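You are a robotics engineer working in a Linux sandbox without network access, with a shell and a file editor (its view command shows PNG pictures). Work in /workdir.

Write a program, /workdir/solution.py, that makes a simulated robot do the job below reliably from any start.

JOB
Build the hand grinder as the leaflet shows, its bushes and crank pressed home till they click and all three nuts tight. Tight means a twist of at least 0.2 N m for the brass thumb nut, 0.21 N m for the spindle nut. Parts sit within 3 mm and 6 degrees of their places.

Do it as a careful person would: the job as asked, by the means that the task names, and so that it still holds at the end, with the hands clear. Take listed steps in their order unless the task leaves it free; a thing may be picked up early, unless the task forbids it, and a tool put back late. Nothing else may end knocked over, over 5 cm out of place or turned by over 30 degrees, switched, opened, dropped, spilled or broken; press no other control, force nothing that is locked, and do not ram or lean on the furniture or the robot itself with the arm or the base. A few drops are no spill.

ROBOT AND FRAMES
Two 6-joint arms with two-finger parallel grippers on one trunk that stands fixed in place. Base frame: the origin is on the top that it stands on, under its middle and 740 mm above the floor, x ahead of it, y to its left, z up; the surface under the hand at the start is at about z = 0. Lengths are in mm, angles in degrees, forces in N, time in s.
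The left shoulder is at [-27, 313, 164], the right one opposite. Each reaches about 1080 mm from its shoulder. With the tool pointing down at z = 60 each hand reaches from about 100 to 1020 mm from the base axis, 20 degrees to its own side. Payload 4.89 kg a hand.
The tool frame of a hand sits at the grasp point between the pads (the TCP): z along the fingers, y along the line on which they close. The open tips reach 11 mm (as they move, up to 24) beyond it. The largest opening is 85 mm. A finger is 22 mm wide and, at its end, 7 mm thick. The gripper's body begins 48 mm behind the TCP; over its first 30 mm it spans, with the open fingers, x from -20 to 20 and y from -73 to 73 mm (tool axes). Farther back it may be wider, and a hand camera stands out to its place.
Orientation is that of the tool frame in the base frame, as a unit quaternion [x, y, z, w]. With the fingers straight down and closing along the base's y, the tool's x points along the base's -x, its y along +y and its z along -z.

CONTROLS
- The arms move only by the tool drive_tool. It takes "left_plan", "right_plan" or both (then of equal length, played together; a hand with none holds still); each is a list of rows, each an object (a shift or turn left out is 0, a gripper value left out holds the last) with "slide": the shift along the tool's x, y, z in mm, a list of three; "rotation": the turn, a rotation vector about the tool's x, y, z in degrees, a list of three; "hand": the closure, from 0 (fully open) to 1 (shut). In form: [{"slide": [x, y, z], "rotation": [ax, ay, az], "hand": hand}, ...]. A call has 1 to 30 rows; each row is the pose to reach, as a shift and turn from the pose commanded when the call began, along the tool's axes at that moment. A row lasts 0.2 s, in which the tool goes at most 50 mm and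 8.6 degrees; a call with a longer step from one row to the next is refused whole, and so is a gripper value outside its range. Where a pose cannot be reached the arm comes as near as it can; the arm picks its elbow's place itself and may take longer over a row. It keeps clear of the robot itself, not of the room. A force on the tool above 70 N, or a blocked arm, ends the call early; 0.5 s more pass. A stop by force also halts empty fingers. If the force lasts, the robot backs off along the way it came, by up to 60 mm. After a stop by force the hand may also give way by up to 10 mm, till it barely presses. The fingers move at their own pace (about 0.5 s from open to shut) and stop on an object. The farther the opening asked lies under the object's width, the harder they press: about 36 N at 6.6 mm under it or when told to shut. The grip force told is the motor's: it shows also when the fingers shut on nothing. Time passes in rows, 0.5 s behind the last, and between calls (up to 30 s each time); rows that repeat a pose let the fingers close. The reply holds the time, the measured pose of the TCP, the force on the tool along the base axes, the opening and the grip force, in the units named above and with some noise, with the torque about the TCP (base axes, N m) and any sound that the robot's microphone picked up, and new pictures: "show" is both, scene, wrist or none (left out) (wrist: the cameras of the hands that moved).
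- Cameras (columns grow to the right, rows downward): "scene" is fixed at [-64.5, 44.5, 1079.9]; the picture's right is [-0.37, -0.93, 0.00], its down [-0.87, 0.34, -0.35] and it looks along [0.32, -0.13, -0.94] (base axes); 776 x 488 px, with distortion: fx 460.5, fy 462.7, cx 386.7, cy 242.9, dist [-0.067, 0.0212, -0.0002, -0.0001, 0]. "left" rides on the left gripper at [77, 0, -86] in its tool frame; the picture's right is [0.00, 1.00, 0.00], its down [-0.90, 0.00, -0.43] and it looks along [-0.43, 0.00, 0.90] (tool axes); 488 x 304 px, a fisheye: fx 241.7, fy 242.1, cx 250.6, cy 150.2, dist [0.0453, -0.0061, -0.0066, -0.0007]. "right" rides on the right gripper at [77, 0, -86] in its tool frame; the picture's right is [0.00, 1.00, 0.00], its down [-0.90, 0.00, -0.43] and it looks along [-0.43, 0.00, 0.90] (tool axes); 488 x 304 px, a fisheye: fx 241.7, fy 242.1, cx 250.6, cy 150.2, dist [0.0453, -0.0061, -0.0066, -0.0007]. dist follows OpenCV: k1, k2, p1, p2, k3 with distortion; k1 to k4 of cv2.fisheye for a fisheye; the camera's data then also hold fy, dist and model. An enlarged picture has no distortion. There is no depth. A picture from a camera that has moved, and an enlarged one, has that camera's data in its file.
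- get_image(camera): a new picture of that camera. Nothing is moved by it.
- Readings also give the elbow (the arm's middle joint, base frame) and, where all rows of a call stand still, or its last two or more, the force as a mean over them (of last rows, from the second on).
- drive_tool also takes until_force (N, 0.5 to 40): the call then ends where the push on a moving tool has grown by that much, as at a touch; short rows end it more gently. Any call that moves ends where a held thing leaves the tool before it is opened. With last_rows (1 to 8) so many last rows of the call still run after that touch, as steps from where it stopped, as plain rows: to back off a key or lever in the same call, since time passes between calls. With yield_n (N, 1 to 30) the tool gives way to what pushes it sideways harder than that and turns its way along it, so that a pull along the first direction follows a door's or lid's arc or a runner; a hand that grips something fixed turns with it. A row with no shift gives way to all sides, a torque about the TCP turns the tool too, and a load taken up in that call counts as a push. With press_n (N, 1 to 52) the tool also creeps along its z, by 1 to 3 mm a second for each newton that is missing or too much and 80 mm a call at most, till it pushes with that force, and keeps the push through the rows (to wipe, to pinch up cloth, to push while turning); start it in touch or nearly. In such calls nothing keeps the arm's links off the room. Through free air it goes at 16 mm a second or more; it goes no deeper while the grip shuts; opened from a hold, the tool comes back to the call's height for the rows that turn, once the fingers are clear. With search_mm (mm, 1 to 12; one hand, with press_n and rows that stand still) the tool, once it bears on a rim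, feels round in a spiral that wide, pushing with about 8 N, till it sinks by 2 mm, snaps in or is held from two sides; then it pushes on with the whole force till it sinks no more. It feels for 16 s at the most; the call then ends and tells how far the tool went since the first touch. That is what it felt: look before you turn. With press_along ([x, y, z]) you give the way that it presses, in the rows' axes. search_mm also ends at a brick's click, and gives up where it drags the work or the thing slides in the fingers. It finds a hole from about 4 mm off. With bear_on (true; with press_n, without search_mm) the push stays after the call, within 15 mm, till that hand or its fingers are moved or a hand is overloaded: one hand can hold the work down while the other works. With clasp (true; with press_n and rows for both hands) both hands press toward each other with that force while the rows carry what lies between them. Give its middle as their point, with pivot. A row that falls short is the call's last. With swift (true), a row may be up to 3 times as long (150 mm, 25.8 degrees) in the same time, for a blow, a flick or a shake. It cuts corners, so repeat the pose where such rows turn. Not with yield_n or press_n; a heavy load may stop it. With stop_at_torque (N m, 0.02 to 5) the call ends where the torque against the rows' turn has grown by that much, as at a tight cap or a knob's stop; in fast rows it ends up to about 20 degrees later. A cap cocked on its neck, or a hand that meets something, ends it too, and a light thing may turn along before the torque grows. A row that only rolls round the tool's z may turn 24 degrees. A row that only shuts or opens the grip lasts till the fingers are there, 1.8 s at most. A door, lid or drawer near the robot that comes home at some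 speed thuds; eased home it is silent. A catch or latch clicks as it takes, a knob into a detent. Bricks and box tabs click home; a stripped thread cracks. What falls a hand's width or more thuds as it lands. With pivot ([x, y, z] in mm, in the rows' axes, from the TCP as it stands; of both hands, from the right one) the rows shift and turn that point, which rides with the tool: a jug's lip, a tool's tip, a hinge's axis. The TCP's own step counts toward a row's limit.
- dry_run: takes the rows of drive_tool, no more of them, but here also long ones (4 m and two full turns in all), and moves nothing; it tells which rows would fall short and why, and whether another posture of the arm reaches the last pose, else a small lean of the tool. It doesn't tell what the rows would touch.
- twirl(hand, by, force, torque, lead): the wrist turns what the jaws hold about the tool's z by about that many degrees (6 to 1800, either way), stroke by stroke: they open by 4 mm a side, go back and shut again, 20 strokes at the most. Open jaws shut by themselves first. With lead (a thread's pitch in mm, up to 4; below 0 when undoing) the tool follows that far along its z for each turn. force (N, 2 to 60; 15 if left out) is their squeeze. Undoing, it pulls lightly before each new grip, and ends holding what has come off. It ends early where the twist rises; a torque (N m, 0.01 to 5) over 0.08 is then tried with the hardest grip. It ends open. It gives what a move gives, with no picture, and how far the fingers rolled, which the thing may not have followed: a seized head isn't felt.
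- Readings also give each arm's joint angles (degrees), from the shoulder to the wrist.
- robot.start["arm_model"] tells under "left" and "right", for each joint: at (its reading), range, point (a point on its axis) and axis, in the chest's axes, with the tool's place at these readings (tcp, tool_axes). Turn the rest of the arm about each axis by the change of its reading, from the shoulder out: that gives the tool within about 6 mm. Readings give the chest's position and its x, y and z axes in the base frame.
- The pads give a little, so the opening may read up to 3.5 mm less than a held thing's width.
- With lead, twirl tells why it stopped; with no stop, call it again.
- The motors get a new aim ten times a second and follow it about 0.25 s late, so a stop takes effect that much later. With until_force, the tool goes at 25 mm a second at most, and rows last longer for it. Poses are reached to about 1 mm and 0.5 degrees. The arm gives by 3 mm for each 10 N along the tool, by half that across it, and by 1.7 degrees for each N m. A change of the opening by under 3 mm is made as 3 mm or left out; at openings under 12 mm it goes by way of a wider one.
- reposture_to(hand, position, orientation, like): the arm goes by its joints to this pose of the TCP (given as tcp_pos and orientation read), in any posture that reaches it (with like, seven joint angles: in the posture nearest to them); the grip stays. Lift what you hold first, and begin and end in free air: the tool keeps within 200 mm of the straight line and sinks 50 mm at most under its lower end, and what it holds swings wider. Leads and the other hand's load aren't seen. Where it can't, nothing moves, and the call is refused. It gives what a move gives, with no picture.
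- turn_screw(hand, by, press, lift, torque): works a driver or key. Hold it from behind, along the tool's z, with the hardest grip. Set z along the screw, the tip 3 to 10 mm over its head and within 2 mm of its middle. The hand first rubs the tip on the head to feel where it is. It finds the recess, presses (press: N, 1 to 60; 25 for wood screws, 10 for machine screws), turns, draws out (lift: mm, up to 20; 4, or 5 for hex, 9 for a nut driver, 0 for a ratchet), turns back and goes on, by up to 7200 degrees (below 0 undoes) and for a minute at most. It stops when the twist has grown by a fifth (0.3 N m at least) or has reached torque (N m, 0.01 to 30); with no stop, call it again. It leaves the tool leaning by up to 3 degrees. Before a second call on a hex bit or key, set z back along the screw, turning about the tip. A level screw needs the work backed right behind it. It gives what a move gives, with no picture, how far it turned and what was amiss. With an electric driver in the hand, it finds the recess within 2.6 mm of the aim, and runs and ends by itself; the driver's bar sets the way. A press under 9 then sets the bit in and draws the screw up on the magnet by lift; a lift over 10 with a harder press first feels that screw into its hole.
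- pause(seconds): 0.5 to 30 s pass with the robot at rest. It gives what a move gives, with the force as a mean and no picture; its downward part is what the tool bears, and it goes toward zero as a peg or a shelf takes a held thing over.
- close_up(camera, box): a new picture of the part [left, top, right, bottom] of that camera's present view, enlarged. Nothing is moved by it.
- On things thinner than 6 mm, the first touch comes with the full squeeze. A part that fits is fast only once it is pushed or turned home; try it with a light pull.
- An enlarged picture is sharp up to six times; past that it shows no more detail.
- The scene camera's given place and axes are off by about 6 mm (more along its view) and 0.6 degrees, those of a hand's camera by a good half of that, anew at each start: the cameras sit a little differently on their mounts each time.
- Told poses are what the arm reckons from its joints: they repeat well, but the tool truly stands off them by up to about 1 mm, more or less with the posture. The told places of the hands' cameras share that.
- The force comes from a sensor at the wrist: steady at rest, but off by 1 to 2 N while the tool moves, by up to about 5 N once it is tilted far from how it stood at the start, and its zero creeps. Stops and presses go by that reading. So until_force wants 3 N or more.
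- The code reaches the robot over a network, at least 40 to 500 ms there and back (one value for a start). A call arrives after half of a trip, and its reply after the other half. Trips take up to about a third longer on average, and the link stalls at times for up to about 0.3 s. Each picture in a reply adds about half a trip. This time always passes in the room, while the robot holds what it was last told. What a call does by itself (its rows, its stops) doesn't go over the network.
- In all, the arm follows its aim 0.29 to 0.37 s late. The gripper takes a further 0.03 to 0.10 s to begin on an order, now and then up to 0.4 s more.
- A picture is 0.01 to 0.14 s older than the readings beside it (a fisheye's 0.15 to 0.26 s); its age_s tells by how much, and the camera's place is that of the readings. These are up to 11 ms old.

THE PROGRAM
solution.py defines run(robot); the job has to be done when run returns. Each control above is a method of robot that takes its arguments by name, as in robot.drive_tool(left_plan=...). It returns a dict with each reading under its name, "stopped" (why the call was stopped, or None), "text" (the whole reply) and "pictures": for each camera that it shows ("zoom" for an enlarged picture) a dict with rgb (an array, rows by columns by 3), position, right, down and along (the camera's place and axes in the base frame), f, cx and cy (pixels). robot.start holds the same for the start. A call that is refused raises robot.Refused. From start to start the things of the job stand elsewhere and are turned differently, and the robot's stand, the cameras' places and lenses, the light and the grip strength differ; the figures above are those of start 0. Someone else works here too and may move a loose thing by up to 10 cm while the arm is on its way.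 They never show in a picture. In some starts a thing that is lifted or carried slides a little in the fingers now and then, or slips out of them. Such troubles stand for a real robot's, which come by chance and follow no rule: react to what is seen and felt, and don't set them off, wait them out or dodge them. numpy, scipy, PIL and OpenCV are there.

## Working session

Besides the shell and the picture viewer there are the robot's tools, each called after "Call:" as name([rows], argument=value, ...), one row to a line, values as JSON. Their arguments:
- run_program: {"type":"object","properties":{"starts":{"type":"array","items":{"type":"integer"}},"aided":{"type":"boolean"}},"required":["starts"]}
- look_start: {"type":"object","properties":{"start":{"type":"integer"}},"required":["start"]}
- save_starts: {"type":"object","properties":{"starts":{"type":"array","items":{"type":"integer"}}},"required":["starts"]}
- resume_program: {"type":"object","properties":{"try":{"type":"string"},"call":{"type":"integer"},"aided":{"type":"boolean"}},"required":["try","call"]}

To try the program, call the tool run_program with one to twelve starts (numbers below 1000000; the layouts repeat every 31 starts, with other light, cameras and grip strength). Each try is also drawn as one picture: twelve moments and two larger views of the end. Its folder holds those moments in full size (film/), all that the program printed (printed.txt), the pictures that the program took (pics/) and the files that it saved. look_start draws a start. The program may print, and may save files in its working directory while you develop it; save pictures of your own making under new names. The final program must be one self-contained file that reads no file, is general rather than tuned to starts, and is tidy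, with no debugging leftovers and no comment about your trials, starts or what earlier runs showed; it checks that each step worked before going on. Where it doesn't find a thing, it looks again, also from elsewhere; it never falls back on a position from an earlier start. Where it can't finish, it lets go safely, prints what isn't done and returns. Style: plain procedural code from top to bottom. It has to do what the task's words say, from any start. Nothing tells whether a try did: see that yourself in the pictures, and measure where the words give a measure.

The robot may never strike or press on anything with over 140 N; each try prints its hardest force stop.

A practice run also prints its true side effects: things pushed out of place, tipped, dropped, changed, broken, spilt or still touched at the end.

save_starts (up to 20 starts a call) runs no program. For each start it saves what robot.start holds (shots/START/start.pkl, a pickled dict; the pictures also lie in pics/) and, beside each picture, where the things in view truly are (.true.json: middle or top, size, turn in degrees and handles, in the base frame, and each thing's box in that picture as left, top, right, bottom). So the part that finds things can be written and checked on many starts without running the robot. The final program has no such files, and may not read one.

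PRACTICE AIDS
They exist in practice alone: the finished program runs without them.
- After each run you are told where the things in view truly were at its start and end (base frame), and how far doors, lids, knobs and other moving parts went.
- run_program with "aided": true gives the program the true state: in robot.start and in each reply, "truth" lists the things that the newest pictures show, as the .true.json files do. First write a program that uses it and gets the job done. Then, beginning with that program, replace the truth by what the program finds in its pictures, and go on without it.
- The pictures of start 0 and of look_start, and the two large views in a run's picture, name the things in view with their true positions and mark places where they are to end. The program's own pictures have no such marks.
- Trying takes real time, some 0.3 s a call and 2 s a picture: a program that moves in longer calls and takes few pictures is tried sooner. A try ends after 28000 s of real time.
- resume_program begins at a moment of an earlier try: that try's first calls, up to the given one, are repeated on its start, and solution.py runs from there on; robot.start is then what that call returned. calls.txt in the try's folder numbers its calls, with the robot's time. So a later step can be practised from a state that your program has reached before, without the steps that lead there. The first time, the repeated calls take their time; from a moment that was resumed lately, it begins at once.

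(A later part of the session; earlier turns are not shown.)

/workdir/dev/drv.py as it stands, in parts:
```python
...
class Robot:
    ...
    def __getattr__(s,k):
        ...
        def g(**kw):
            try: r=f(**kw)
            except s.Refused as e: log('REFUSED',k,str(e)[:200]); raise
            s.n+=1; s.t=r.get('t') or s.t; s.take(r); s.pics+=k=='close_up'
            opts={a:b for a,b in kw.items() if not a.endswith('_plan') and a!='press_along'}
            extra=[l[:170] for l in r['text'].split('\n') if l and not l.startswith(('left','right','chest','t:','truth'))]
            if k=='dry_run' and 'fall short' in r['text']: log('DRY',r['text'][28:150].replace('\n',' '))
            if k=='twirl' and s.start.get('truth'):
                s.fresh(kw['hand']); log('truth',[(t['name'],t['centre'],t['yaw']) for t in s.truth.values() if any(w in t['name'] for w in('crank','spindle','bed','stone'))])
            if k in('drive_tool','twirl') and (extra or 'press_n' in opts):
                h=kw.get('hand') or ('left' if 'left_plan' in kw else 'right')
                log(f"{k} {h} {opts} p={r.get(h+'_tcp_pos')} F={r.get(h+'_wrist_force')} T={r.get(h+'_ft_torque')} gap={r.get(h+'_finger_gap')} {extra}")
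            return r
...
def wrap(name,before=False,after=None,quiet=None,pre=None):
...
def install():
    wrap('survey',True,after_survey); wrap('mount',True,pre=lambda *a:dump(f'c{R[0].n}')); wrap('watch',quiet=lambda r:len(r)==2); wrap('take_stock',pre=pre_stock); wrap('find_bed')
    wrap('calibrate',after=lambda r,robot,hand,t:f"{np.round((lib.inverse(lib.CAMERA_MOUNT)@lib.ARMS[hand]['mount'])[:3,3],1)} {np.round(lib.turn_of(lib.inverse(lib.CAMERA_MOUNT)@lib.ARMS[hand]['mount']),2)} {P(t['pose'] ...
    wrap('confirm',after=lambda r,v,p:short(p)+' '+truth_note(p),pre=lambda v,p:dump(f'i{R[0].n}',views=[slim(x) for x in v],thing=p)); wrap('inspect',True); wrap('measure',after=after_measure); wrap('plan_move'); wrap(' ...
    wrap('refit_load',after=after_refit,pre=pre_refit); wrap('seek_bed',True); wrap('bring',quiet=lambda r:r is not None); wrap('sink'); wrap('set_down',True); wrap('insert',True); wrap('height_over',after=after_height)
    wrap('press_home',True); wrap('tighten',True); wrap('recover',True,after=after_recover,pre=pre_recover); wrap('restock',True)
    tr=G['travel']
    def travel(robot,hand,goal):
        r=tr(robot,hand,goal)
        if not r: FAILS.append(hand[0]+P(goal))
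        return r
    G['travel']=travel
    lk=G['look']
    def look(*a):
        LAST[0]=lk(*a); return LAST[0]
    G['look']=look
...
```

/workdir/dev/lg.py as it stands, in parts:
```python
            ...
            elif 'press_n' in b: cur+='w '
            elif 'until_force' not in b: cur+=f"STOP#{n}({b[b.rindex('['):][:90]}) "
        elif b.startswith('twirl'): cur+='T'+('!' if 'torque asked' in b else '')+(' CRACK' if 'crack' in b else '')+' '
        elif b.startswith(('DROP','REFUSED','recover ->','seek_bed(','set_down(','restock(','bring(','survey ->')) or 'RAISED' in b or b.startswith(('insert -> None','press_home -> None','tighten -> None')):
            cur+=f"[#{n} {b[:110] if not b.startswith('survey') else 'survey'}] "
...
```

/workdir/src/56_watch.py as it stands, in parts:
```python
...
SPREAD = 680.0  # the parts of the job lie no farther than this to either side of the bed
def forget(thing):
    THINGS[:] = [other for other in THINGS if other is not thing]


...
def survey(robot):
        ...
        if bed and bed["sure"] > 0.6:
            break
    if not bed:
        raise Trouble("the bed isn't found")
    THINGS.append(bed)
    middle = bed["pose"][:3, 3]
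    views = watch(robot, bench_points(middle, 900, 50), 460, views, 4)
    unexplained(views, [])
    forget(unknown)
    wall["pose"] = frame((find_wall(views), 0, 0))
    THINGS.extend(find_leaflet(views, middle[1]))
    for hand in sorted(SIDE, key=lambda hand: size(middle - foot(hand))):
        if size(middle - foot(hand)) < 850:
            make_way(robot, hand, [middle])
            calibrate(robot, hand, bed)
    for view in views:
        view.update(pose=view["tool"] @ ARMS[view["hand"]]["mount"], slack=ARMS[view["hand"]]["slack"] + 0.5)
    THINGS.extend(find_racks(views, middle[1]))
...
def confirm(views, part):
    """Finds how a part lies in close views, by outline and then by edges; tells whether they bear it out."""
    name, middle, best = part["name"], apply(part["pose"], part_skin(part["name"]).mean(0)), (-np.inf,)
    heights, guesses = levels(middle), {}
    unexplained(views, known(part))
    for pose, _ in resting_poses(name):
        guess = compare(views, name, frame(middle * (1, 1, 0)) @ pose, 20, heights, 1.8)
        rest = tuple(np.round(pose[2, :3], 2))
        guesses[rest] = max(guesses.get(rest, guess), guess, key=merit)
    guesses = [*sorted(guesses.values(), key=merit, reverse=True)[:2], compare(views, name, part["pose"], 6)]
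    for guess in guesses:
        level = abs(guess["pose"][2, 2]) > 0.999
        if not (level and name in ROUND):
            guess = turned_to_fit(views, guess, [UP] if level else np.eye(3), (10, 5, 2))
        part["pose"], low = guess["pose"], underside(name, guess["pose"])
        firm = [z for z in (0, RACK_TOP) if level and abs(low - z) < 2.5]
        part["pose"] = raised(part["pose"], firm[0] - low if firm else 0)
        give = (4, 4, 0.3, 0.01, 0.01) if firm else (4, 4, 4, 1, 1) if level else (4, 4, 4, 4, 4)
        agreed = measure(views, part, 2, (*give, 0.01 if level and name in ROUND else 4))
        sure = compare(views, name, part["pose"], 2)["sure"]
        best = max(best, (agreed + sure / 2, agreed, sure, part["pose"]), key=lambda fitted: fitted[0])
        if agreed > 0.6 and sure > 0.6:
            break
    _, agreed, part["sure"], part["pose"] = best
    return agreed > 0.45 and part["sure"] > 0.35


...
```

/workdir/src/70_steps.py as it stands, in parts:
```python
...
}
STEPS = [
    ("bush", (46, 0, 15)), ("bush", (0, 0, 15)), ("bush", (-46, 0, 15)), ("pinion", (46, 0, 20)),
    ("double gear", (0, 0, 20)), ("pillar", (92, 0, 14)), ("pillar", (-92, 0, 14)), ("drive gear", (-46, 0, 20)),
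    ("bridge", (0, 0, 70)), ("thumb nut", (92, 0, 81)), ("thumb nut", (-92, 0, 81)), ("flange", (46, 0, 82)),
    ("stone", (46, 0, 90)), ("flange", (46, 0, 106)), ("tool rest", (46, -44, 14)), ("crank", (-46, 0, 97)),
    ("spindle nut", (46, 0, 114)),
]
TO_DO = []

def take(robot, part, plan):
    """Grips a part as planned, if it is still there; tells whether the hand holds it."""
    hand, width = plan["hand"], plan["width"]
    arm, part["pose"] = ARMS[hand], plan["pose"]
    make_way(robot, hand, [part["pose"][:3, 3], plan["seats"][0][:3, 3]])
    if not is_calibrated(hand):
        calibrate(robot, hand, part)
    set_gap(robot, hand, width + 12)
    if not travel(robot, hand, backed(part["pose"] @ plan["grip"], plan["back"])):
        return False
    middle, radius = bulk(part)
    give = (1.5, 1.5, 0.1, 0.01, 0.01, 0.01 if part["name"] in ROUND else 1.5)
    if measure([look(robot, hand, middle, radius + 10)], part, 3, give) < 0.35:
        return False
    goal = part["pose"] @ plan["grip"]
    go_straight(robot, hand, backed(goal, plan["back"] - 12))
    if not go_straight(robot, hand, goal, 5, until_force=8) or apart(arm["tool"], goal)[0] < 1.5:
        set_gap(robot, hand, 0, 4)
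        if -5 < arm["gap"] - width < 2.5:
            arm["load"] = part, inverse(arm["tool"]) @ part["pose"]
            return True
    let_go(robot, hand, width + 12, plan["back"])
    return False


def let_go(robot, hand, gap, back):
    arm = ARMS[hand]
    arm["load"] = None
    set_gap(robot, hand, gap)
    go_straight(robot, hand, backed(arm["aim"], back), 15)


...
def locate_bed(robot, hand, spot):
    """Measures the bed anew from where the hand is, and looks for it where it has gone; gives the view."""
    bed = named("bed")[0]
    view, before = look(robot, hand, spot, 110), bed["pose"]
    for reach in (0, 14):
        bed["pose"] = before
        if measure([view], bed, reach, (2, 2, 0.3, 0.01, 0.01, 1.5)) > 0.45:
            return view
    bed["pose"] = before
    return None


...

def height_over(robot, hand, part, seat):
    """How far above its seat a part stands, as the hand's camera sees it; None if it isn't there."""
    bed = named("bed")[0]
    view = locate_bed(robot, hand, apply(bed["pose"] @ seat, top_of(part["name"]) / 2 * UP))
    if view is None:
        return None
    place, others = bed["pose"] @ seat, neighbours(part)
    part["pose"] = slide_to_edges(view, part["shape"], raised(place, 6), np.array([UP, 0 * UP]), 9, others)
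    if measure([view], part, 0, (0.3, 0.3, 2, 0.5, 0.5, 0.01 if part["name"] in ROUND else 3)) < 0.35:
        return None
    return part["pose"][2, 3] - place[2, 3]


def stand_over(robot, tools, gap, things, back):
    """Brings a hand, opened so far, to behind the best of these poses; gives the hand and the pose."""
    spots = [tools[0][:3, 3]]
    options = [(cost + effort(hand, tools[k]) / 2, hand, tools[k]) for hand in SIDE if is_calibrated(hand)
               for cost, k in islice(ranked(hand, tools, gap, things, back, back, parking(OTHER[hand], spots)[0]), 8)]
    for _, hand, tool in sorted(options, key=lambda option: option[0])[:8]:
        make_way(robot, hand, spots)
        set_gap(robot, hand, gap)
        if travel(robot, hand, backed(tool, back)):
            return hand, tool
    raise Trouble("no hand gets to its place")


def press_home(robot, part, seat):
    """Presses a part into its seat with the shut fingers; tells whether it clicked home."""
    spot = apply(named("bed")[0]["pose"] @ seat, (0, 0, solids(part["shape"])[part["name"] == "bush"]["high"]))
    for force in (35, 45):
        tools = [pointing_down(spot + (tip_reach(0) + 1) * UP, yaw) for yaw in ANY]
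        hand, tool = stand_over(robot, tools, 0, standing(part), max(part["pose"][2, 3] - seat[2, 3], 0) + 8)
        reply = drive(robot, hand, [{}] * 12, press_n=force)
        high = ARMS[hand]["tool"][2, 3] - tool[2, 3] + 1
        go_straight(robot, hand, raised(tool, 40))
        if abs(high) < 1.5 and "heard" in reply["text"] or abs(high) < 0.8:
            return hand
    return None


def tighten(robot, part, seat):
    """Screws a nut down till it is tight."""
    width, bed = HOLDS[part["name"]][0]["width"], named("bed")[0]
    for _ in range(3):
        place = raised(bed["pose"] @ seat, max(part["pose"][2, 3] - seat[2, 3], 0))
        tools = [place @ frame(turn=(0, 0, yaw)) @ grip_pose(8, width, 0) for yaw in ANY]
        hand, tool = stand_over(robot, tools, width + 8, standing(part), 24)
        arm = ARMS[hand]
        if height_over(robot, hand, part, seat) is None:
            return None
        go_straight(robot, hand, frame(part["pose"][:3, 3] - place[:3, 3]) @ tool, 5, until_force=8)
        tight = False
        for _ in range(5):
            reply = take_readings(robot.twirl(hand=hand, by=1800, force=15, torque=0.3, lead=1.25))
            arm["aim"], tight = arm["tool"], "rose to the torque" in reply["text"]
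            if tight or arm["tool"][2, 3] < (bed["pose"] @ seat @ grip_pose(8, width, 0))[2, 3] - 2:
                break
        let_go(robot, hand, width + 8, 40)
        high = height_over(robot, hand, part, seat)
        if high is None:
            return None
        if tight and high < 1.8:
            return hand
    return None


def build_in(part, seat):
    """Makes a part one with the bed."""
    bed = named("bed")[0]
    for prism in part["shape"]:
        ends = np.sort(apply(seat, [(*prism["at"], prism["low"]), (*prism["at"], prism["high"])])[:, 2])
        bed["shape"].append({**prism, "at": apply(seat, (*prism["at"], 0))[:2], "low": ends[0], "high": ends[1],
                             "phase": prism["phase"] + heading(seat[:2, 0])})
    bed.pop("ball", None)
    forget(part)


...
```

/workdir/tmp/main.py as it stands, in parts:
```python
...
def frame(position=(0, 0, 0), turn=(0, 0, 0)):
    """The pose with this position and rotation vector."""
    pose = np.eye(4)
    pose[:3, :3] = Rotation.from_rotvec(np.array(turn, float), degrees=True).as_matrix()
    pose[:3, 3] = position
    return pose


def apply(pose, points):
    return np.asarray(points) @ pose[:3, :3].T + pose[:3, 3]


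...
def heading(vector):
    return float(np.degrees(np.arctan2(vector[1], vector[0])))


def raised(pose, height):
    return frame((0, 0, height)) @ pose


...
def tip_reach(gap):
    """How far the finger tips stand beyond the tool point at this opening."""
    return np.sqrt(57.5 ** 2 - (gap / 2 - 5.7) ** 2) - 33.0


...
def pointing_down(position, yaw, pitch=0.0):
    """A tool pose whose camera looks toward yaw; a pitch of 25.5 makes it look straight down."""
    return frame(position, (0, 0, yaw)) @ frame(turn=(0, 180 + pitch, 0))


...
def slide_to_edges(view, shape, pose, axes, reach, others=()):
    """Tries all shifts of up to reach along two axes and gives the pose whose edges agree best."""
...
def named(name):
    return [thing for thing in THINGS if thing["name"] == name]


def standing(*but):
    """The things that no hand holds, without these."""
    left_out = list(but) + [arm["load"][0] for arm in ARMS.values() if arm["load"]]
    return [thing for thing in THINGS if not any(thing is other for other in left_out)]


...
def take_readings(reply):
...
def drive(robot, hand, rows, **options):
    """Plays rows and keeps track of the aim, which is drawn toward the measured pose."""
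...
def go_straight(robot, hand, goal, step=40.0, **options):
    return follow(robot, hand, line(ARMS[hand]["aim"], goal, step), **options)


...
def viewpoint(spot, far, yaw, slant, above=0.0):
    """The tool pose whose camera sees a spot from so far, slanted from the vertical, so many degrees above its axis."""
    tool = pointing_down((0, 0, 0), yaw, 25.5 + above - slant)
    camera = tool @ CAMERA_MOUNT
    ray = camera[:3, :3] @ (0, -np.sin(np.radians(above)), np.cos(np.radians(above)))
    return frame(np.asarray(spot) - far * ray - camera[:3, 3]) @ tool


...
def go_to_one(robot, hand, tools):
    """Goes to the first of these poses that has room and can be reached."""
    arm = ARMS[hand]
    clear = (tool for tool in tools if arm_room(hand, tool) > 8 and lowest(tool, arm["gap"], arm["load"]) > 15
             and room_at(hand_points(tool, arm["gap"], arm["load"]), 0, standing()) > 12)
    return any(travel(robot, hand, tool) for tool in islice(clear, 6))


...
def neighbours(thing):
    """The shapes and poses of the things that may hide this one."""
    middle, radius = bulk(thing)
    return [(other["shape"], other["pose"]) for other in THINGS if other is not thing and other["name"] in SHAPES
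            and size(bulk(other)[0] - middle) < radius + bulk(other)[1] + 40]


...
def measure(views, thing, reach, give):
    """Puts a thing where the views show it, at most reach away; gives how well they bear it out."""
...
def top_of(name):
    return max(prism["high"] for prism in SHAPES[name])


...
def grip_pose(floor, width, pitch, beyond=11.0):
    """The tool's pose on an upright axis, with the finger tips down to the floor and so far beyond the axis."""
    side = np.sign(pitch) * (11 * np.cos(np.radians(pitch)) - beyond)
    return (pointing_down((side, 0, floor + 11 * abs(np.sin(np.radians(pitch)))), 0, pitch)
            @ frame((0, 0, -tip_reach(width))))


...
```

```bash
cd /workdir; python - <<'E'
def sub(f,a,b):
    s=open(f).read(); assert s.count(a)==1,(f,a,s.count(a)); open(f,'w').write(s.replace(a,b))
F='src/70_steps.py'
s=open(F).read()
a=s.index('STEPS = ['); b=s.index('TO_DO = []')
s=s[:a]+'''STEPS = [
    ("bush", (46, 0, 15)), ("bush", (0, 0, 15)), ("bush", (-46, 0, 15)), ("pinion", (46, 0, 20.2)),
    ("double gear", (0, 0, 20.2)), ("pillar", (92, 0, 14.4)), ("pillar", (-92, 0, 14.4)),
    ("drive gear", (-46, 0, 20.2)), ("bridge", (0, 0, 70.6)), ("thumb nut", (92, 0, 80.8)),
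    ("thumb nut", (-92, 0, 80.8)), ("flange", (46, 0, 83)), ("stone", (46, 0, 91)), ("flange", (46, 0, 107.3)),
    ("tool rest", (46, -44, 14.6)), ("crank", (-46, 0, 98)), ("spindle nut", (46, 0, 115.3)),
]
'''+s[b:]
a=s.index('def height_over'); b=s.index('def stand_over')
s=s[:a]+'''def height_over(robot, hand, part, seat):
    """How far above its seat a part stands, as the hand's camera sees it; infinite if it isn't there."""
    bed, before = named("bed")[0], part["pose"]
    view = locate_bed(robot, hand, apply(bed["pose"] @ seat, top_of(part["name"]) / 2 * UP))
    if view:
        place, fits = bed["pose"] @ seat, []
        for rise in (1, 8, 15):
            part["pose"] = slide_to_edges(view, part["shape"], raised(place, rise), [UP, 0 * UP], 4, neighbours(part))
            give = (0.3, 0.3, 2, 0.5, 0.5, 0.01 if part["name"] in ROUND else 3)
            fits.append((measure([view], part, 0, give), part["pose"]))
        agreed, part["pose"] = max(fits, key=lambda fitted: fitted[0])
        if agreed > 0.45:
            return part["pose"][2, 3] - place[2, 3]
    part["pose"] = before
    return np.inf


def sits(robot, hand, part, seat, limit):
    """Whether a part stands no higher than this above its seat; in doubt it is looked at from other sides."""
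    for turn in (70, 140, None):
        if height_over(robot, hand, part, seat) < limit:
            return True
        spot = apply(named("bed")[0]["pose"] @ seat, top_of(part["name"]) / 2 * UP)
        yaw = heading(-ARMS[hand]["aim"][:2, 0])
        if turn is None or not go_to_one(robot, hand, [
                viewpoint(spot, far, yaw + side * more, slant, 14)
                for slant, far, more, side in product((40, 25), (200, 260), (turn, 105), (1, -1))]):
            return False


'''+s[b:]
a=s.index('def press_home'); b=s.index('def build_in')
s=s[:a]+'''def press_home(robot, part, seat):
    """Presses a bush or the crank into its seat with the shut fingers; tells whether it clicked home."""
    for force in (35, 45):
        place = named("bed")[0]["pose"] @ seat
        tools = [pointing_down(place[:3, 3] + (22 + tip_reach(0)) * UP, yaw) for yaw in ANY]
        hand, tool = stand_over(robot, tools, 0, standing(part), max(part["pose"][2, 3] - place[2, 3], 0) + 8)
        reply = drive(robot, hand, [{}] * 12, press_n=force)
        high = ARMS[hand]["tool"][2, 3] - tool[2, 3]
        go_straight(robot, hand, raised(tool, 40))
        if abs(high) < (2.5 if "heard" in reply["text"] else 0.9 if force > 40 else 0):
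            return True
    return False


def tighten(robot, part, seat):
    """Screws a nut down; tells whether it is tight in its place."""
    width, bed = HOLDS[part["name"]][0]["width"], named("bed")[0]
    grip = grip_pose(8, width, 0)
    for _ in range(4):
        place = raised(bed["pose"] @ seat, max(part["pose"][2, 3] - seat[2, 3], 0))
        tools = [place @ frame(turn=(0, 0, yaw)) @ grip for yaw in ANY]
        hand, tool = stand_over(robot, tools, width + 8, standing(part), 24)
        arm = ARMS[hand]
        if height_over(robot, hand, part, seat) < np.inf:
            tool = frame(part["pose"][:3, 3] - place[:3, 3]) @ tool
        go_straight(robot, hand, tool, 5, until_force=8)
        for _ in range(4):
            told = take_readings(robot.twirl(hand=hand, by=1800, force=15, torque=0.3, lead=1.25))["text"]
            arm["aim"] = arm["tool"]
            if "stopped" in told or arm["tool"][2, 3] < (seat @ grip)[2, 3] - 2:
                break
        let_go(robot, hand, max(width + 8, arm["gap"]), 40)
        tight = "rose to the torque" in told
        if sits(robot, hand, part, seat, 2.5 if tight else 12) == tight:
            return tight
    return False


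'''+s[b:]
s=s.replace('''        high = height_over(robot, hand, part, seat)
        if high is None or high > rest + 2:
            continue
''','''        if not sits(robot, hand, part, seat, rest + 2.8):
            continue
''')
s=s.replace('''    if measure([look(robot, hand, middle, radius + 10)], part, 3, give) < 0.35:
        return False
''','''    if measure([look(robot, hand, middle, radius + 10)], part, 3, give) < 0.45:
        part["pose"] = plan["pose"]
        return False
''')
s=s.replace('''        bed["pose"] = before
        if measure([view], bed''','''        bed["pose"] = raised(before, -before[2, 3])
        if measure([view], bed''')
open(F,'w').write(s)
sub('src/56_watch.py','''    forget(unknown)
''','''    unknown.pop("ball")
    unknown["shape"] = [bar(half, 1000, 0, high, "paper", 1060 - half, middle[1] + side * (SPREAD + 1020))
                        for half, high in ((300, 275), (450, 90)) for side in (-1, 1)]
''')
sub('src/56_watch.py','''    return agreed > 0.45 and part["sure"] > 0.35
''','''    return agreed > 0.45 and part["sure"] > 0.35 or agreed > 0.66
''')
sub('dev/drv.py',"wrap('height_over',after=after_height)","wrap('height_over',after=after_height); wrap('sits',quiet=lambda r:r)")
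sub('dev/lg.py',"'press_home -> None','tighten -> None')","'press_home -> False','tighten -> False','sits(')")
sub('dev/lg.py','''elif 'until_force' not in b: cur+=''','''elif 'stopped' in b and 'until_force' not in b: cur+=''')
sub('dev/drv.py',"('left','right','chest','t:','truth')","('left','right','chest','t:','truth','stops so far')")
E
grep -n '"stopped' src/*.py; grep -h "twirl" runs/033_start1/log.txt | cut -c100-330 | head -5
```

```text
src/40_move.py:215:        stopped = drive(robot, hand, rows + rows[-1:] * (not poses), **options)["stopped"]
src/70_steps.py:246:            if "stopped" in told or arm["tool"][2, 3] < (seat @ grip)[2, 3] - 2:
[251.8, -89.8, 117.1] F=[-0.4, -0.5, 0.1] T=[0.09, -0.04, 0.0] gap=39.2 ['fingers rolled: 1050.0', 'strokes: 7'] 
[251.5, -89.9, 113.6] F=[-0.1, -0.6, 0.4] T=[0.1, 0.0, -0.02] gap=39.2 ['fingers rolled: 900.0', 'strokes: 6'] 
=[251.6, -89.9, 113.4] F=[-0.2, 0.0, -0.1] T=[0.0, -0.02, 0.0] gap=39.2 ['fingers rolled: 228.0', 'strokes: 4', 'stopped: the twist at the wrist rose to the torque asked for'] 
78.1, -148.3, 117.1] F=[-0.9, 0.6, -0.2] T=[-0.08, -0.12, 0.0] gap=40.3 ['fingers rolled: 1020.0', 'strokes: 7'] 
77.5, -148.2, 113.7] F=[-0.6, 0.7, 0.2] T=[-0.12, -0.07, 0.0] gap=40.3 ['fingers rolled: 900.0', 'strokes: 6'] 
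```

Call:
run_program(starts=[12,3,4,8], aided=true)

```text
start 12: the program ran to its end; ended at 2944 s after 1091 calls; force stops 0; side effects: none; picture: runs/034_start12/film.png
truly, at the start (base frame, mm): grinder bed middle [290.0, 29.0, 49.0], turned 91.0 degrees; drive gear middle [356.0, 532.0, 46.0], turned 150.0 degrees; double gear middle [555.0, 402.0, 34.0], turned 173.0 degrees; pinion spindle middle [309.0, 234.0, 56.0], turned -105.0 degrees; spacer pillar middle [423.0, -126.0, 50.0], turned -89.0 degrees; spacer pillar middle [424.0, -181.0, 50.0], turned -89.0 degrees; bridge bar middle [398.0, 37.0, 5.0], turned -94.0 degrees; steel flange middle [170.0, -84.0, 4.0], turned -139.0 degrees; small grindstone middle [49.0, -163.0, 8.0], turned 101.0 degrees; steel flange middle [238.0, -270.0, 4.0], turned 58.0 degrees; tool rest middle [593.0, -326.0, 42.0], turned -47.0 degrees; bronze bush middle [231.0, 412.0, 11.0], turned 52.0 degrees; bronze bush middle [78.0, 249.0, 11.0], turned -88.0 degrees; bronze bush middle [148.0, 135.0, 11.0], turned -137.0 degrees; brass thumb nut middle [484.0, 47.0, 7.0], turned -20.0 degrees; brass thumb nut middle [141.0, 82.0, 7.0], turned 151.0 degrees
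truly, at the end (base frame, mm): grinder bed middle [288.0, 30.0, 49.0], turned 91.0 degrees; drive gear middle [281.0, -16.0, 66.0], turned 80.0 degrees; double gear middle [279.0, 30.0, 54.0], turned 72.0 degrees; pinion spindle middle [278.0, 76.0, 76.0], turned -46.0 degrees; spacer pillar middle [281.0, -62.0, 43.0], turned -58.0 degrees; spacer pillar middle [277.0, 122.0, 43.0], turned -103.0 degrees; bridge bar middle [279.0, 30.0, 76.0], turned -89.0 degrees; small grindstone middle [278.0, 76.0, 99.0], turned -122.0 degrees; steel flange middle [278.0, 76.0, 111.0], turned -166.0 degrees; tool rest middle [322.0, 77.0, 57.0], turned -89.0 degrees; bronze bush middle [280.0, -16.0, 27.0], turned -36.0 degrees; bronze bush middle [278.0, 76.0, 27.0], turned -82.0 degrees; brass thumb nut middle [281.0, -62.0, 88.0], turned -77.0 degrees; brass thumb nut middle [277.0, 122.0, 88.0], turned 138.0 degrees; spindle nut middle [278.0, 76.0, 123.0], turned -85.0 degrees; hand crank middle [298.0, -24.0, 126.0], turned 156.0 degrees
DROP spindle nut(280.7,74.8,139.0 t0.9 y46)s0.10
Stopped: no spindle nut is found. Not done: spindle nut.
todo 1 robot 2944s real 2678s cpu 237s pics 244

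start 3: the program ran to its end; ended at 2737 s after 1028 calls; force stops 0; side effects: none; picture: runs/034_start3/film.png
truly, at the start (base frame, mm): grinder bed middle [287.0, -31.0, 49.0], turned 70.0 degrees; drive gear middle [353.0, 362.0, 46.0], turned 75.0 degrees; double gear middle [90.0, 204.0, 34.0], turned 27.0 degrees; pinion spindle middle [208.0, 165.0, 56.0], turned 167.0 degrees; spacer pillar middle [465.0, -233.0, 50.0], turned -93.0 degrees; spacer pillar middle [462.0, -288.0, 50.0], turned -93.0 degrees; bridge bar middle [456.0, -70.0, 5.0], turned -86.0 degrees; steel flange middle [348.0, -210.0, 4.0], turned 46.0 degrees; small grindstone middle [340.0, -385.0, 8.0], turned -3.0 degrees; steel flange middle [247.0, -313.0, 4.0], turned 72.0 degrees; tool rest middle [420.0, -518.0, 42.0], turned -168.0 degrees; bronze bush middle [547.0, 224.0, 11.0], turned -51.0 degrees; bronze bush middle [187.0, 294.0, 11.0], turned 169.0 degrees; bronze bush middle [134.0, 46.0, 11.0], turned 98.0 degrees; brass thumb nut middle [92.0, -31.0, 7.0], turned -119.0 degrees; brass thumb nut middle [275.0, -238.0, 7.0], turned 67.0 degrees
truly, at the end (base frame, mm): grinder bed middle [286.0, -31.0, 49.0], turned 70.0 degrees; drive gear middle [262.0, -71.0, 66.0], turned 124.0 degrees; double gear middle [278.0, -28.0, 54.0], turned -2.0 degrees; pinion spindle middle [294.0, 16.0, 76.0], turned 77.0 degrees; spacer pillar middle [246.0, -114.0, 43.0], turned -69.0 degrees; spacer pillar middle [310.0, 58.0, 43.0], turned -117.0 degrees; bridge bar middle [278.0, -28.0, 76.0], turned -110.0 degrees; steel flange middle [294.0, 16.0, 87.0], turned 46.0 degrees; small grindstone middle [294.0, 16.0, 99.0], turned 12.0 degrees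; steel flange middle [294.0, 15.0, 111.0], turned 42.0 degrees; tool rest middle [335.0, 0.0, 57.0], turned -110.0 degrees; bronze bush middle [262.0, -71.0, 27.0], turned -103.0 degrees; bronze bush middle [294.0, 15.0, 27.0], turned 78.0 degrees; brass thumb nut middle [310.0, 58.0, 88.0], turned -109.0 degrees; brass thumb nut middle [246.0, -114.0, 88.0], turned 53.0 degrees; spindle nut middle [294.0, 16.0, 123.0], turned 83.0 degrees
DROP spindle nut(295.3,15.4,138.8 t0.9 y40)s0.20
Stopped: no spindle nut is found. Not done: spindle nut.
todo 1 robot 2737s real 2547s cpu 234s pics 230

start 4: the program ran to its end; ended at 5310 s after 1532 calls; force stops 0; side effects: none; picture: runs/034_start4/film.png
truly, at the start (base frame, mm): grinder bed middle [205.0, -48.0, 49.0], turned 78.0 degrees; drive gear middle [163.0, 214.0, 46.0], turned 107.0 degrees; double gear middle [521.0, 187.0, 34.0], turned 11.0 degrees; pinion spindle middle [323.0, -90.0, 56.0], turned 98.0 degrees; spacer pillar middle [439.0, -375.0, 50.0], turned -90.0 degrees; spacer pillar middle [439.0, -430.0, 50.0], turned -90.0 degrees; bridge bar middle [460.0, -196.0, 5.0], turned 93.0 degrees; steel flange middle [356.0, -318.0, 4.0], turned -113.0 degrees; small grindstone middle [273.0, -560.0, 8.0], turned 142.0 degrees; steel flange middle [258.0, -240.0, 4.0], turned -29.0 degrees; tool rest middle [529.0, -535.0, 42.0], turned 176.0 degrees; bronze bush middle [316.0, 10.0, 11.0], turned 53.0 degrees; bronze bush middle [317.0, 161.0, 11.0], turned 6.0 degrees; bronze bush middle [174.0, 125.0, 11.0], turned -136.0 degrees; brass thumb nut middle [109.0, -274.0, 7.0], turned 71.0 degrees; brass thumb nut middle [589.0, -466.0, 7.0], turned 149.0 degrees
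truly, at the end (base frame, mm): grinder bed middle [205.0, -47.0, 49.0], turned 78.0 degrees; drive gear middle [187.0, -91.0, 66.0], turned 35.0 degrees; double gear middle [196.0, -46.0, 54.0], turned -76.0 degrees; pinion spindle middle [205.0, -1.0, 76.0], turned 125.0 degrees; spacer pillar middle [215.0, 44.0, 43.0], turned 39.0 degrees; spacer pillar middle [177.0, -136.0, 43.0], turned -28.0 degrees; bridge bar middle [196.0, -45.0, 76.0], turned 78.0 degrees; steel flange middle [356.0, -318.0, 4.0], turned -113.0 degrees; small grindstone middle [273.0, -560.0, 8.0], turned 142.0 degrees; steel flange middle [258.0, -240.0, 4.0], turned -29.0 degrees; tool rest middle [529.0, -535.0, 42.0], turned 176.0 degrees; bronze bush middle [205.0, -1.0, 27.0], turned 26.0 degrees; brass thumb nut middle [215.0, 44.0, 88.0], turned 103.0 degrees; brass thumb nut middle [178.0, -136.0, 88.0], turned 156.0 degrees; spindle nut middle [253.0, -441.0, 8.0], turned -146.0 degrees; hand crank middle [439.0, -564.0, 50.0], turned 90.0 degrees
DROP pillar(301.1,-78.0,22.0 t0.2 y46)s0.74
DROP bridge(459.7,-195.9,23.4 t0.1 y93)s0.81
DROP thumb nut(563.1,-450.9,146.9 t0.3 y-2)s0.92
Stopped: the thumb nut doesn't go into its place. Not done: thumb nut, flange, stone, flange, tool rest, crank, spindle nut.
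todo 7 robot 5310s real 3924s cpu 370s pics 287

start 8: the program ran to its end; ended at 2855 s after 954 calls; force stops 0; side effects: none; picture: runs/034_start8/film.png
truly, at the start (base frame, mm): grinder bed middle [257.0, -15.0, 49.0], turned -13.0 degrees; drive gear middle [539.0, 340.0, 46.0], turned -54.0 degrees; double gear middle [291.0, 293.0, 34.0], turned 83.0 degrees; pinion spindle middle [308.0, 191.0, 56.0], turned 35.0 degrees; spacer pillar middle [378.0, -168.0, 50.0], turned -92.0 degrees; spacer pillar middle [375.0, -223.0, 50.0], turned -92.0 degrees; bridge bar middle [442.0, 44.0, 5.0], turned -82.0 degrees; steel flange middle [132.0, 154.0, 4.0], turned 174.0 degrees; small grindstone middle [268.0, -399.0, 8.0], turned 34.0 degrees; steel flange middle [494.0, -321.0, 4.0], turned -144.0 degrees; tool rest middle [128.0, -125.0, 42.0], turned 179.0 degrees; bronze bush middle [152.0, 97.0, 11.0], turned 18.0 degrees; bronze bush middle [162.0, 274.0, 11.0], turned -35.0 degrees; bronze bush middle [315.0, 425.0, 11.0], turned -24.0 degrees; brass thumb nut middle [227.0, 93.0, 7.0], turned -117.0 degrees; brass thumb nut middle [72.0, -162.0, 7.0], turned 72.0 degrees
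truly, at the end (base frame, mm): grinder bed middle [257.0, -14.0, 49.0], turned -13.0 degrees; drive gear middle [214.0, 5.0, 66.0], turned 34.0 degrees; double gear middle [259.0, -5.0, 54.0], turned -167.0 degrees; pinion spindle middle [304.0, -16.0, 76.0], turned -26.0 degrees; bridge bar middle [259.0, -6.0, 76.0], turned -13.0 degrees; small grindstone middle [303.0, -16.0, 99.0], turned -13.0 degrees; steel flange middle [303.0, -16.0, 111.0], turned -155.0 degrees; tool rest middle [294.0, -59.0, 57.0], turned 167.0 degrees; brass thumb nut middle [348.0, -26.0, 88.0], turned -97.0 degrees; brass thumb nut middle [169.0, 16.0, 88.0], turned 121.0 degrees; spindle nut middle [304.0, -16.0, 123.0], turned 155.0 degrees; hand crank middle [213.0, -15.0, 126.0], turned 87.0 degrees; link board middle [280.0, -815.0, 25.0], turned -90.0 degrees; battery cell middle [375.0, -825.0, 26.0], turned 90.0 degrees; battery cell middle [375.0, -770.0, 26.0], turned 90.0 degrees; battery cell middle [375.0, -715.0, 26.0], turned 90.0 degrees
Stopped: no spindle nut is found. Not done: spindle nut.
todo 1 robot 2855s real 2633s cpu 212s pics 211
```

```bash
cd /workdir; python dev/lg.py 034_start12 | tail -3 | cut -c1-900;  python dev/lg.py 034_start3 | tail -2 | cut -c1-700; python dev/lg.py 034_start8 | tail -2 | cut -c1-700; echo; n=$(grep -n "mount(spindle" runs/034_start12/log.txt | cut -d: -f1); tail -n +$n runs/034_start12/log.txt | grep -E "twirl|truth|height|sink" | head -24 | sed -e "s/{'hand.*1.25}//" | cut -c1-260
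```

```text
#567 1195s tool rest : .81 CT.71 Rc43 .87 rf0/1 .74 s-0.0 .75 .94 .94 .38 h0.80 
#598 1240s crank : .65 CT.74 Rc52 .72 rf1/1 .79 s1.4 .79 .58 .52 .40 h0.65 snap 
#629 1295s spindle nut : .87 CT.90 Rc94p25 .91 rf1/1 .79 s7.0 .81 .87 .86 .86 h7.24 .81 .61 .89 .89 h7.58 T T T T .72 .86 .86 .48 h0.24 .75 .86 .46 .46 h-0.29 T T T T .74 .79 .76 .36 h-0.42 .78 .82 .82 .44 h-0.29 T T T T .75 .89 .89 .46 h-0.01 .81 .86 .46 .46 h-0.06 T T T T .73 .81 .78 .40 h-0.38 [#737 tighten -> False  cpu9] .00 .00 .75 CT.10 Lc62 .84 STOP#751(['stopped in row 4 (left hand): the held thing left the tool; the commanded pose is now th) [#751 DROP spindle nut(280.7,74.8,139.0 t0.9 y46)s0.10 low 139 from bed 46] [#753 restock([281, 75, 147] 130)] [#760 restock([281, 75, 147] 320)] [#788 restock([281, 75, 147] 900)] [#866 recover -> None [] cpu13] .37 .33 .35 CF.20/t99.9 <spindle nut 641.6,-436.9,15.9 #872> [#872 restock([638, -445, 15] 130)] [#886 restock([280, 30, 0] 900)] !11 .29 .31 .29 CF.56/t67.1 <spindle nut 671.5,-390.8,12.9 #987> [#987 restock([280, 30, 0] 900)] !5 
#616 1218s crank : .25 .23 .62 CT.74 Rc52 .64 rf0/0 .81 s0.8 .80 .53 .49 .33 h-0.82 snap 
#649 1277s spindle nut : .82 CT.90 Rc50 .88 rf0/1 .84 s7.1 .80 .87 .87 .87 h7.06 .79 .86 .87 .40 h6.53 T T T T .77 .90 .47 .47 h-0.89 .76 .85 .84 .45 h-0.71 T T T T .73 .77 .77 .35 h-0.36 .77 .84 .82 .40 h-0.62 T T T T .77 .89 .46 .46 h-0.58 .77 .80 .80 .40 h-0.43 T T T T .75 .81 .81 .43 h0.03 [#756 tighten -> False  cpu8] .00 .00 .82 CT.20 Lc62 .88 STOP#770(['stopped in row 4 (left hand): the held thing left the tool; the commanded pose is now th) [#770 DROP spindle nut(295.3,15.4,138.8 t0.9 y40)s0.20 low 139 from bed 46] [#772 restock([295, 15, 146] 130)] [#779 restock([295, 15, 146] 320)] [#804 restock([295, 15, 146] 900)] dry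 !1 [#882 recover -> None [] cpu13] .25 .23 .23 CF.53/t100.5 <s
#649 1384s crank : .26 .68 CT.77 Rc53 .65 rf0/1 .72 s1.4 .74 .47 .49 .32 h1.34 snap 
#681 1444s spindle nut : .74 CT.87 Lc56 .92 rf0/1 .84 s7.0 .82 .90 .90 .89 h6.96 .80 .88 .88 .46 h6.83 T T T T .76 .80 .45 .45 h-0.02 .80 .83 .83 .44 h-0.13 T T T T .79 .81 .81 .43 h0.11 .82 .82 .82 .45 h0.11 T T T T .79 .83 .83 .46 h0.05 .82 .78 .46 .46 h-0.70 T T T T .78 .74 .44 .45 h-0.38 [#787 tighten -> False  cpu8] .00 .00 .61 CF.26 <spindle nut 304.0,-15.4,115.7 #797> [#797 restock([304, -16, 122] 130)] [#803 restock([259, -5, 0] 900)] [#881 restock([259, -5, 0] 900)] !4 [#952 mount RAISED Trouble no spindle nut is found] 

[653 1336s]   sink(right (282.7,80.5,145.4 t156.1 y-127) 4) -> 7.01   
[657 1338s]   height_over(right spindle nut(279.2,75.7,122.3 t0.1 y46)s0.90 (46.0,0.0,115.3 t0.0 y-45)) -> 7.24   
[662 1343s]   height_over(right spindle nut(279.3,75.7,122.5 t0.0 y46)s0.90 (46.0,0.0,115.3 t0.0 y-45)) -> 7.58   
[665 1411s]   truth [('grinder bed', [289.0, 30.0, 49.0], 91.0), ('pinion spindle', [279.0, 76.0, 76.0], 159.0), ('small grindstone', [279.0, 75.0, 99.0], 84.0)] 
[665 1411s]   twirl right  p=[279.1, 76.2, 149.8] F=[-0.9, -0.2, -0.3] T=[-0.01, -0.14, -0.02] gap=45.1 ['fingers rolled: 1050.0', 'strokes: 7'] 
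[667 1475s]   truth [('grinder bed', [289.0, 30.0, 49.0], 91.0), ('pinion spindle', [279.0, 76.0, 76.0], 111.0), ('small grindstone', [279.0, 76.0, 99.0], 35.0)] 
[667 1475s]   twirl right  p=[279.4, 76.9, 146.8] F=[-0.4, -0.4, -0.1] T=[0.02, -0.08, -0.02] gap=45.1 ['fingers rolled: 900.0', 'strokes: 6'] 
[669 1537s]   truth [('grinder bed', [289.0, 30.0, 49.0], 91.0), ('pinion spindle', [279.0, 76.0, 76.0], -147.0), ('small grindstone', [279.0, 76.0, 99.0], 137.0)] 
[669 1537s]   twirl right  p=[277.9, 76.9, 146.0] F=[-0.6, -0.4, -0.5] T=[0.03, -0.08, -0.01] gap=45.1 ['fingers rolled: 900.0', 'strokes: 6'] 
[671 1600s]   truth [('grinder bed', [289.0, 30.0, 49.0], 91.0), ('pinion spindle', [279.0, 76.0, 76.0], 39.0), ('small grindstone', [279.0, 76.0, 99.0], -38.0)] 
[671 1600s]   twirl right  p=[279.4, 76.3, 146.1] F=[-0.8, -0.4, -0.9] T=[0.01, -0.1, -0.02] gap=45.1 ['fingers rolled: 900.0', 'strokes: 6'] 
[675 1603s]    height_over(right spindle nut(279.5,76.2,122.9 t0.1 y46)s0.90 (46.0,0.0,115.3 t0.0 y-45)) -> 0.24   
[682 1614s]   height_over(left spindle nut(278.9,76.5,115.5 t0.1 y46)s0.90 (46.0,0.0,115.3 t0.0 y-45)) -> -0.29   
[685 1682s]   truth [('grinder bed', [289.0, 30.0, 49.0], 91.0), ('pinion spindle', [279.0, 76.0, 76.0], 70.0), ('small grindstone', [279.0, 76.0, 99.0], -6.0)] 
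[685 1682s]   twirl left  p=[279.8, 75.9, 146.2] F=[0.2, 0.6, 0.0] T=[-0.1, 0.04, 0.02] gap=45.1 ['fingers rolled: 1050.0', 'strokes: 7'] 
[687 1744s]   truth [('grinder bed', [289.0, 30.0, 49.0], 91.0), ('pinion spindle', [279.0, 76.0, 76.0], -111.0), ('small grindstone', [279.0, 76.0, 99.0], 173.0)] 
[687 1744s]   twirl left  p=[279.1, 75.7, 146.0] F=[0.2, 0.2, 0.4] T=[-0.04, 0.03, 0.01] gap=45.1 ['fingers rolled: 900.0', 'strokes: 6'] 
[689 1807s]   truth [('grinder bed', [289.0, 30.0, 49.0], 91.0), ('pinion spindle', [279.0, 76.0, 76.0], 70.0), ('small grindstone', [279.0, 76.0, 99.0], -6.0)] 
[689 1807s]   twirl left  p=[281.1, 75.0, 145.7] F=[-0.4, 0.6, -0.4] T=[-0.09, -0.05, 0.0] gap=45.1 ['fingers rolled: 900.0', 'strokes: 6'] 
[691 1870s]   truth [('grinder bed', [289.0, 30.0, 49.0], 91.0), ('pinion spindle', [279.0, 76.0, 76.0], -110.0), ('small grindstone', [280.0, 76.0, 99.0], 174.0)] 
[691 1870s]   twirl left  p=[279.6, 75.0, 146.7] F=[0.5, 1.0, 0.6] T=[-0.15, 0.08, 0.01] gap=45.1 ['fingers rolled: 900.0', 'strokes: 6'] 
[695 1873s]    height_over(left spindle nut(279.2,75.6,114.9 t0.0 y46)s0.90 (46.0,0.0,115.3 t0.0 y-45)) -> -0.42   
[703 1886s]   height_over(right spindle nut(279.4,75.5,114.9 t0.1 y46)s0.90 (46.0,0.0,115.3 t0.0 y-45)) -> -0.29   
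[706 1956s]   truth [('grinder bed', [289.0, 30.0, 49.0], 91.0), ('pinion spindle', [279.0, 76.0, 76.0], -80.0), ('small grindstone', [279.0, 76.0, 99.0], -156.0)] 
```

```bash
cd /workdir; ls runs | head -12; for d in runs/00[1-4]*; do echo $d $(ls $d/pics | grep -c png) $(ls $d | tr '\n' ' '); done; ls tmp | head -40 | tr '\n' ' '
```

```text
002_start1
004_start7
005_start3
006_start4
007_start3
008_start4
008_start6
009_start6
010_start0
010_start2
011_start3
012_start3
runs/002_start1 3 pics
runs/004_start7 10 calls.txt film film.png pics printed.txt solution.py
F0.pkl F1.pkl F2.pkl F3.pkl F4.pkl F5.pkl F6.pkl F7.pkl F8.pkl F9.pkl a.png cal7.pkl cal7b.pkl lay.py m1.py m2.py main.py o1.txt o2.txt probe.py probe2.py q.py rests.py src_v1 t1.py t2.py t3.py 
```

```bash
cd /workdir; python dev/lg.py 034_start4 | cut -c1-1100 | tail -12; python dev/lg.py 034_start3 034_start8 | cut -c1-260 | grep -vE "spindle nut|crank"
```

```text
!5 dry !5 [#95 survey] 
#95 139s bush : .81 CT.87 Lc73 .83 rf0/1 .82 s1.7 .82 .84 .84 .30 h2.22 snap 
#127 205s bush : .83 CT.87 Lc69 .85 rf1/1 .83 s2.0 .83 .85 .83 .27 h2.34 snap 
#158 247s bush : .78 CT.69 Lc70 .84 rf0/1 .79 s1.4 .80 .85 .85 .38 h1.59 snap 
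#191 296s pinion : .72 CT.85 Rc28 .77 rf1/1 .83 s-0.0 .82 .80 .78 .48 h-0.44 
#223 338s double gear : .69 CT.87 Lc34 .78 rf1/1 .79 s0.2 .77 .85 .44 .33 h0.09 
#254 386s pillar : .76 CT.74 Rc37 .91 STOP#274(['stopped in row 15 (right hand): the held thing left the tool; the commanded pose is now ) [#274 insert RAISED Slipped] [#274 DROP pillar(301.1,-78.0,22.0 t0.2 y46)s0.74 low 22 from bed 110] [#276 restock([301, -78, 50] 130)] [#283 recover -> None [('spacer pillar', [308.0, -119.0, 9.0], 90)]] .68 CT.87/t87.8 Rc127p50 .68 rf1/2 .83 s-0.1 .79 .87 .63 .56 h-1.39 
#309 475s pillar : .31 .26 .26 CF.60/t78.3 <pillar 648.4,397.4,2.4 #317> [#317 restock([638, 387, 28] 130)] [#328 restock([196, -47, 0] 900)] !1 .89 CT.75 Rc37 .94 rf0/0 .84 s0.1 .86 .88 .57 .56 h-0.22 
#434 665s drive gear : .84 CT.76 Lc34 .88 rf0/0 .81 s-0.2 .82 .92 .46 .32 h-0.03 
#467 710s bridge : .92 CT.81 Rc51 .90 STOP#486(['stopped in row 5 (right hand): the held thing left the tool; the commanded pose is now t) [#486 DROP bridge(459.7,-195.9,23.4 t0.1 y93)s0.81 low 23 from bed 304] [#488 restock([460, -196, 28] 130)] [#495 recover -> None [('spacer pillar', [215.0, 44.0, 43.0], 180)]] .88 CT.86 Rc51 .93 rf0/0 .83 s-0.1 .81 .84 .74 .33 h-0.31 
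#521 782s thumb nut : .84 CT.94 Lc56 TAKEFAIL#531 !2 .84 CT.93 Lc77 .86 rf0/0 .83 s14.7 w .83 .85 .86 .86 h7.40 .81 .87 .87 .87 h7.74 T T T! .82 .88 .89 .45 h0.10 
#579 1020s thumb nut : .94 CT.92 Rc75p12 .88 STOP#600(['stopped in row 7 (right hand): the held thing left the tool; the commanded pose is now t) [#600 insert RAISED Slipped] [#600 DROP thumb nut(563.1,-450.9,146.9 t0.3 y-2)s0.92 low 147 from bed 552] [#602 restock([563, -451, 154] 130)] [#609 recover -> None [('spacer pillar', [215.0, 45.0, 43.0], 180), ('brass thumb nut', [518.0, -477.0, 7.0], 180)]] .74 CT.96 Rc57 .77 dry dry !1 rf0/2 !2 .81 s-1.8 .77 .89 .51 .39 h-2.49 .80 .84 .47 .43 h-2.76 T .86 .88 .54 .35 h-3.55 .79 .86 .49 .33 h-3.57 T .78 .83 .51 .35 h-2.54 .78 .83 .48 .31 h-3.69 T .78 .82 .50 .37 h-3.08 .79 .83 .49 .33 h-2.88 T .77 .86 .51 .31 h-2.11 [#692 tighten -> False  cpu6] .00 .00 .74 CT.60 Lc76 .73 rf0/1 .80 s-2.6 .78 .88 .53 .41 h-3.02 .79 .86 .49 .31 h-2.96 T .77 .82 .48 .30 h-3.63 .81 .86 .46 .35 h-2.24 T .79 .83 .65 .47 h-1.72 .79 .85 .49 .32 h-2.63 T .79 .82 .50 .33 h-3.48 .82 .79 .48 .35 h-2.83 T .79 .84 .53 .31 h-1.58 [#773 tighten -> False  cpu6] .00 .00 .83 CT.71 Rc91 .77 rf0/1 .78 s12.2 w .82 .87 .53 .45 h-2.22 .83 .80 .48 .49 h-2.22 T .82 .87 .53 .52 h-2
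== 034_start3
!28 !3 [#96 survey] 
#96 133s bush : .82 CT.93 Lc71 .85 rf0/1 .81 s2.0 .80 .85 .86 .35 h2.26 snap 
#128 199s bush : .83 CT.91 Rc80 .85 rf0/2 .85 s2.1 .87 .91 .91 .37 h2.02 snap 
#163 252s bush : .81 CT.91 Lc73 .85 rf1/1 .80 s1.9 .80 .81 .83 .31 h2.21 snap 
#200 310s pinion : .69 CT.70 Lc27 .75 rf0/0 .76 s0.3 .81 .78 .78 .42 h0.24 
#226 344s double gear : .68 CT.90 Rc35 .74 rf1/1 .83 s11.0 w w .81 .85 .85 .36 h0.73 
#258 393s pillar : .80 CT.63 Rc39 .86 rf4/1 .80 s-0.5 .80 .83 .54 .50 h0.08 
#286 437s pillar : .88 CT.78 Rc38 .88 rf2/1 .86 s-1.9 .83 .82 .61 .58 h-2.37 
#312 477s drive gear : .84 CT.70 Lc29 .84 rf0/0 .78 s9.7 w w .80 .90 .48 .38 h0.68 
#346 528s bridge : .92 CT.89 Rc47 .91 rf1/0 .88 s0.1 .78 .85 .76 .42 h0.52 
#376 570s thumb nut : .59 .31 .62 CT.91 Rc57 .90 rf0/1 .78 s7.3 .80 .91 .91 .44 h6.81 .78 .90 .90 .48 h6.85 T T T! .78 .88 .88 .41 h0.05 
#426 796s thumb nut : .89 CT.96 Rc53 .08 TAKEFAIL#436 .06 .06 .08 CF0.90 <thumb nut 271.0,-238.3,0.2 #442> [#442 restock([275, -238, 7] 130)] .82 CT.94 Lc56 .89 rf0/1 .72 s7.8 .75 .87 .87 .87 h7.78 .73 .86 .86 .86 h7.96 T T T! .77 .87 .87 .42 h0.06 
#496 1037s flange : .81 CT.76 Rc52 .90 rf1/0 .79 s0.2 .78 .84 .83 .34 h0.53 
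#534 1098s stone : .91 CT.78 Rc39 .95 rf0/0 .78 s-0.3 .78 .89 .89 .37 h-0.49 
#561 1138s flange : .82 CT.86 Rc89p12 .86 rf0/0 .80 s0.2 .80 .73 .74 .42 h0.95 
#587 1176s tool rest : .78 CT.82 Rc41 .84 rf2/0 .79 s-1.3 .79 .92 .28 .25 h-0.25 
== 034_start8
[#89 survey] 
#89 132s bush : .80 CT.92 Lc69 .85 rf0/1 .84 s1.6 .86 .92 .92 .34 h2.01 snap 
#121 200s bush : .84 CT.90 Rc76 .80 rf0/1 .77 s1.7 .78 .87 .86 .32 h2.24 snap 
#154 257s bush : dry !1 .85 CT.88 Lc79p12 .86 rf0/1 .85 s13.4 rf0/1 .85 s2.7 .84 .93 .92 .52 h2.07 snap 
#198 322s pinion : .74 CT.64 Lc27 .75 rf0/0 .86 s-0.2 .82 .81 .48 .43 h-0.89 
#226 361s double gear : .45 .40 .73 CT.90 Lc31 .79 rf0/1 .85 s10.6 w w .79 .89 .49 .47 h0.15 
#254 404s pillar : .80 CT.73 Rc38 .88 rf1/0 .73 s0.0 .74 .82 .52 .56 h-1.05 
#285 454s pillar : [#285 restock([258, -7, 0] 900)] !4 .86 CT.67 Rc37 .88 rf3/1 .78 s-0.8 .76 .81 .61 .55 h-1.23 
#386 619s drive gear : .91 CT.73 Lc32 .87 rf0/0 .83 s-0.4 .80 .92 .51 .42 h-0.53 
#418 670s bridge : .92 CT.81 Lc47 .91 rf0/0 .86 s0.2 .83 .85 .76 .34 h-0.07 
#447 718s thumb nut : .88 CT.95 Lc51 .87 rf0/0 .81 s14.7 w .82 .90 .89 .45 h6.77 .83 .88 .88 .45 h7.21 T T T! .81 .90 .47 .47 h-0.55 
#489 940s thumb nut : .69 CT.94 Lc56 .89 !2 rf0/1 .88 s14.7 w w .85 .89 .88 .47 h6.53 .84 .89 .89 .47 h6.73 T T T! .83 .91 .46 .46 h-0.75 
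#541 1202s flange : .83 CT.72 Rc57 .82 rf0/0 .79 s0.2 .77 .67 .67 .36 h0.71 
#570 1251s stone : .83 CT.82 Rc57p12 .85 rf1/0 .75 s-0.4 .74 .85 .84 .38 h-0.09 
#596 1297s flange : .71 CT.87 Rc67 .87 rf0/0 .76 s-0.0 .76 .73 .48 .38 h0.87 
#623 1345s tool rest : .75 CT.75 Rc39 .84 rf1/0 .69 s-0.3 .69 .83 .36 .25 h-0.27 
```

```bash
cd /workdir; ls runs/004_start7/pics | grep png | tr '\n' ' '; python -c "
import cv2,numpy as np,glob
fs=sorted(glob.glob('runs/004_start7/pics/*zoom.png'))
ims=[cv2.resize(cv2.imread(f),(320,200)) for f in fs]
while len(ims)%4: ims.append(ims[0]*0)
cv2.imwrite('tmp/a.png',np.vstack([np.hstack(ims[i:i+4]) for i in range(0,len(ims),4)]))"
```

```text
000_left.png 000_right.png 000_scene.png 002_zoom.png 003_zoom.png 004_zoom.png 005_zoom.png 006_zoom.png 007_zoom.png 008_zoom.png 
```

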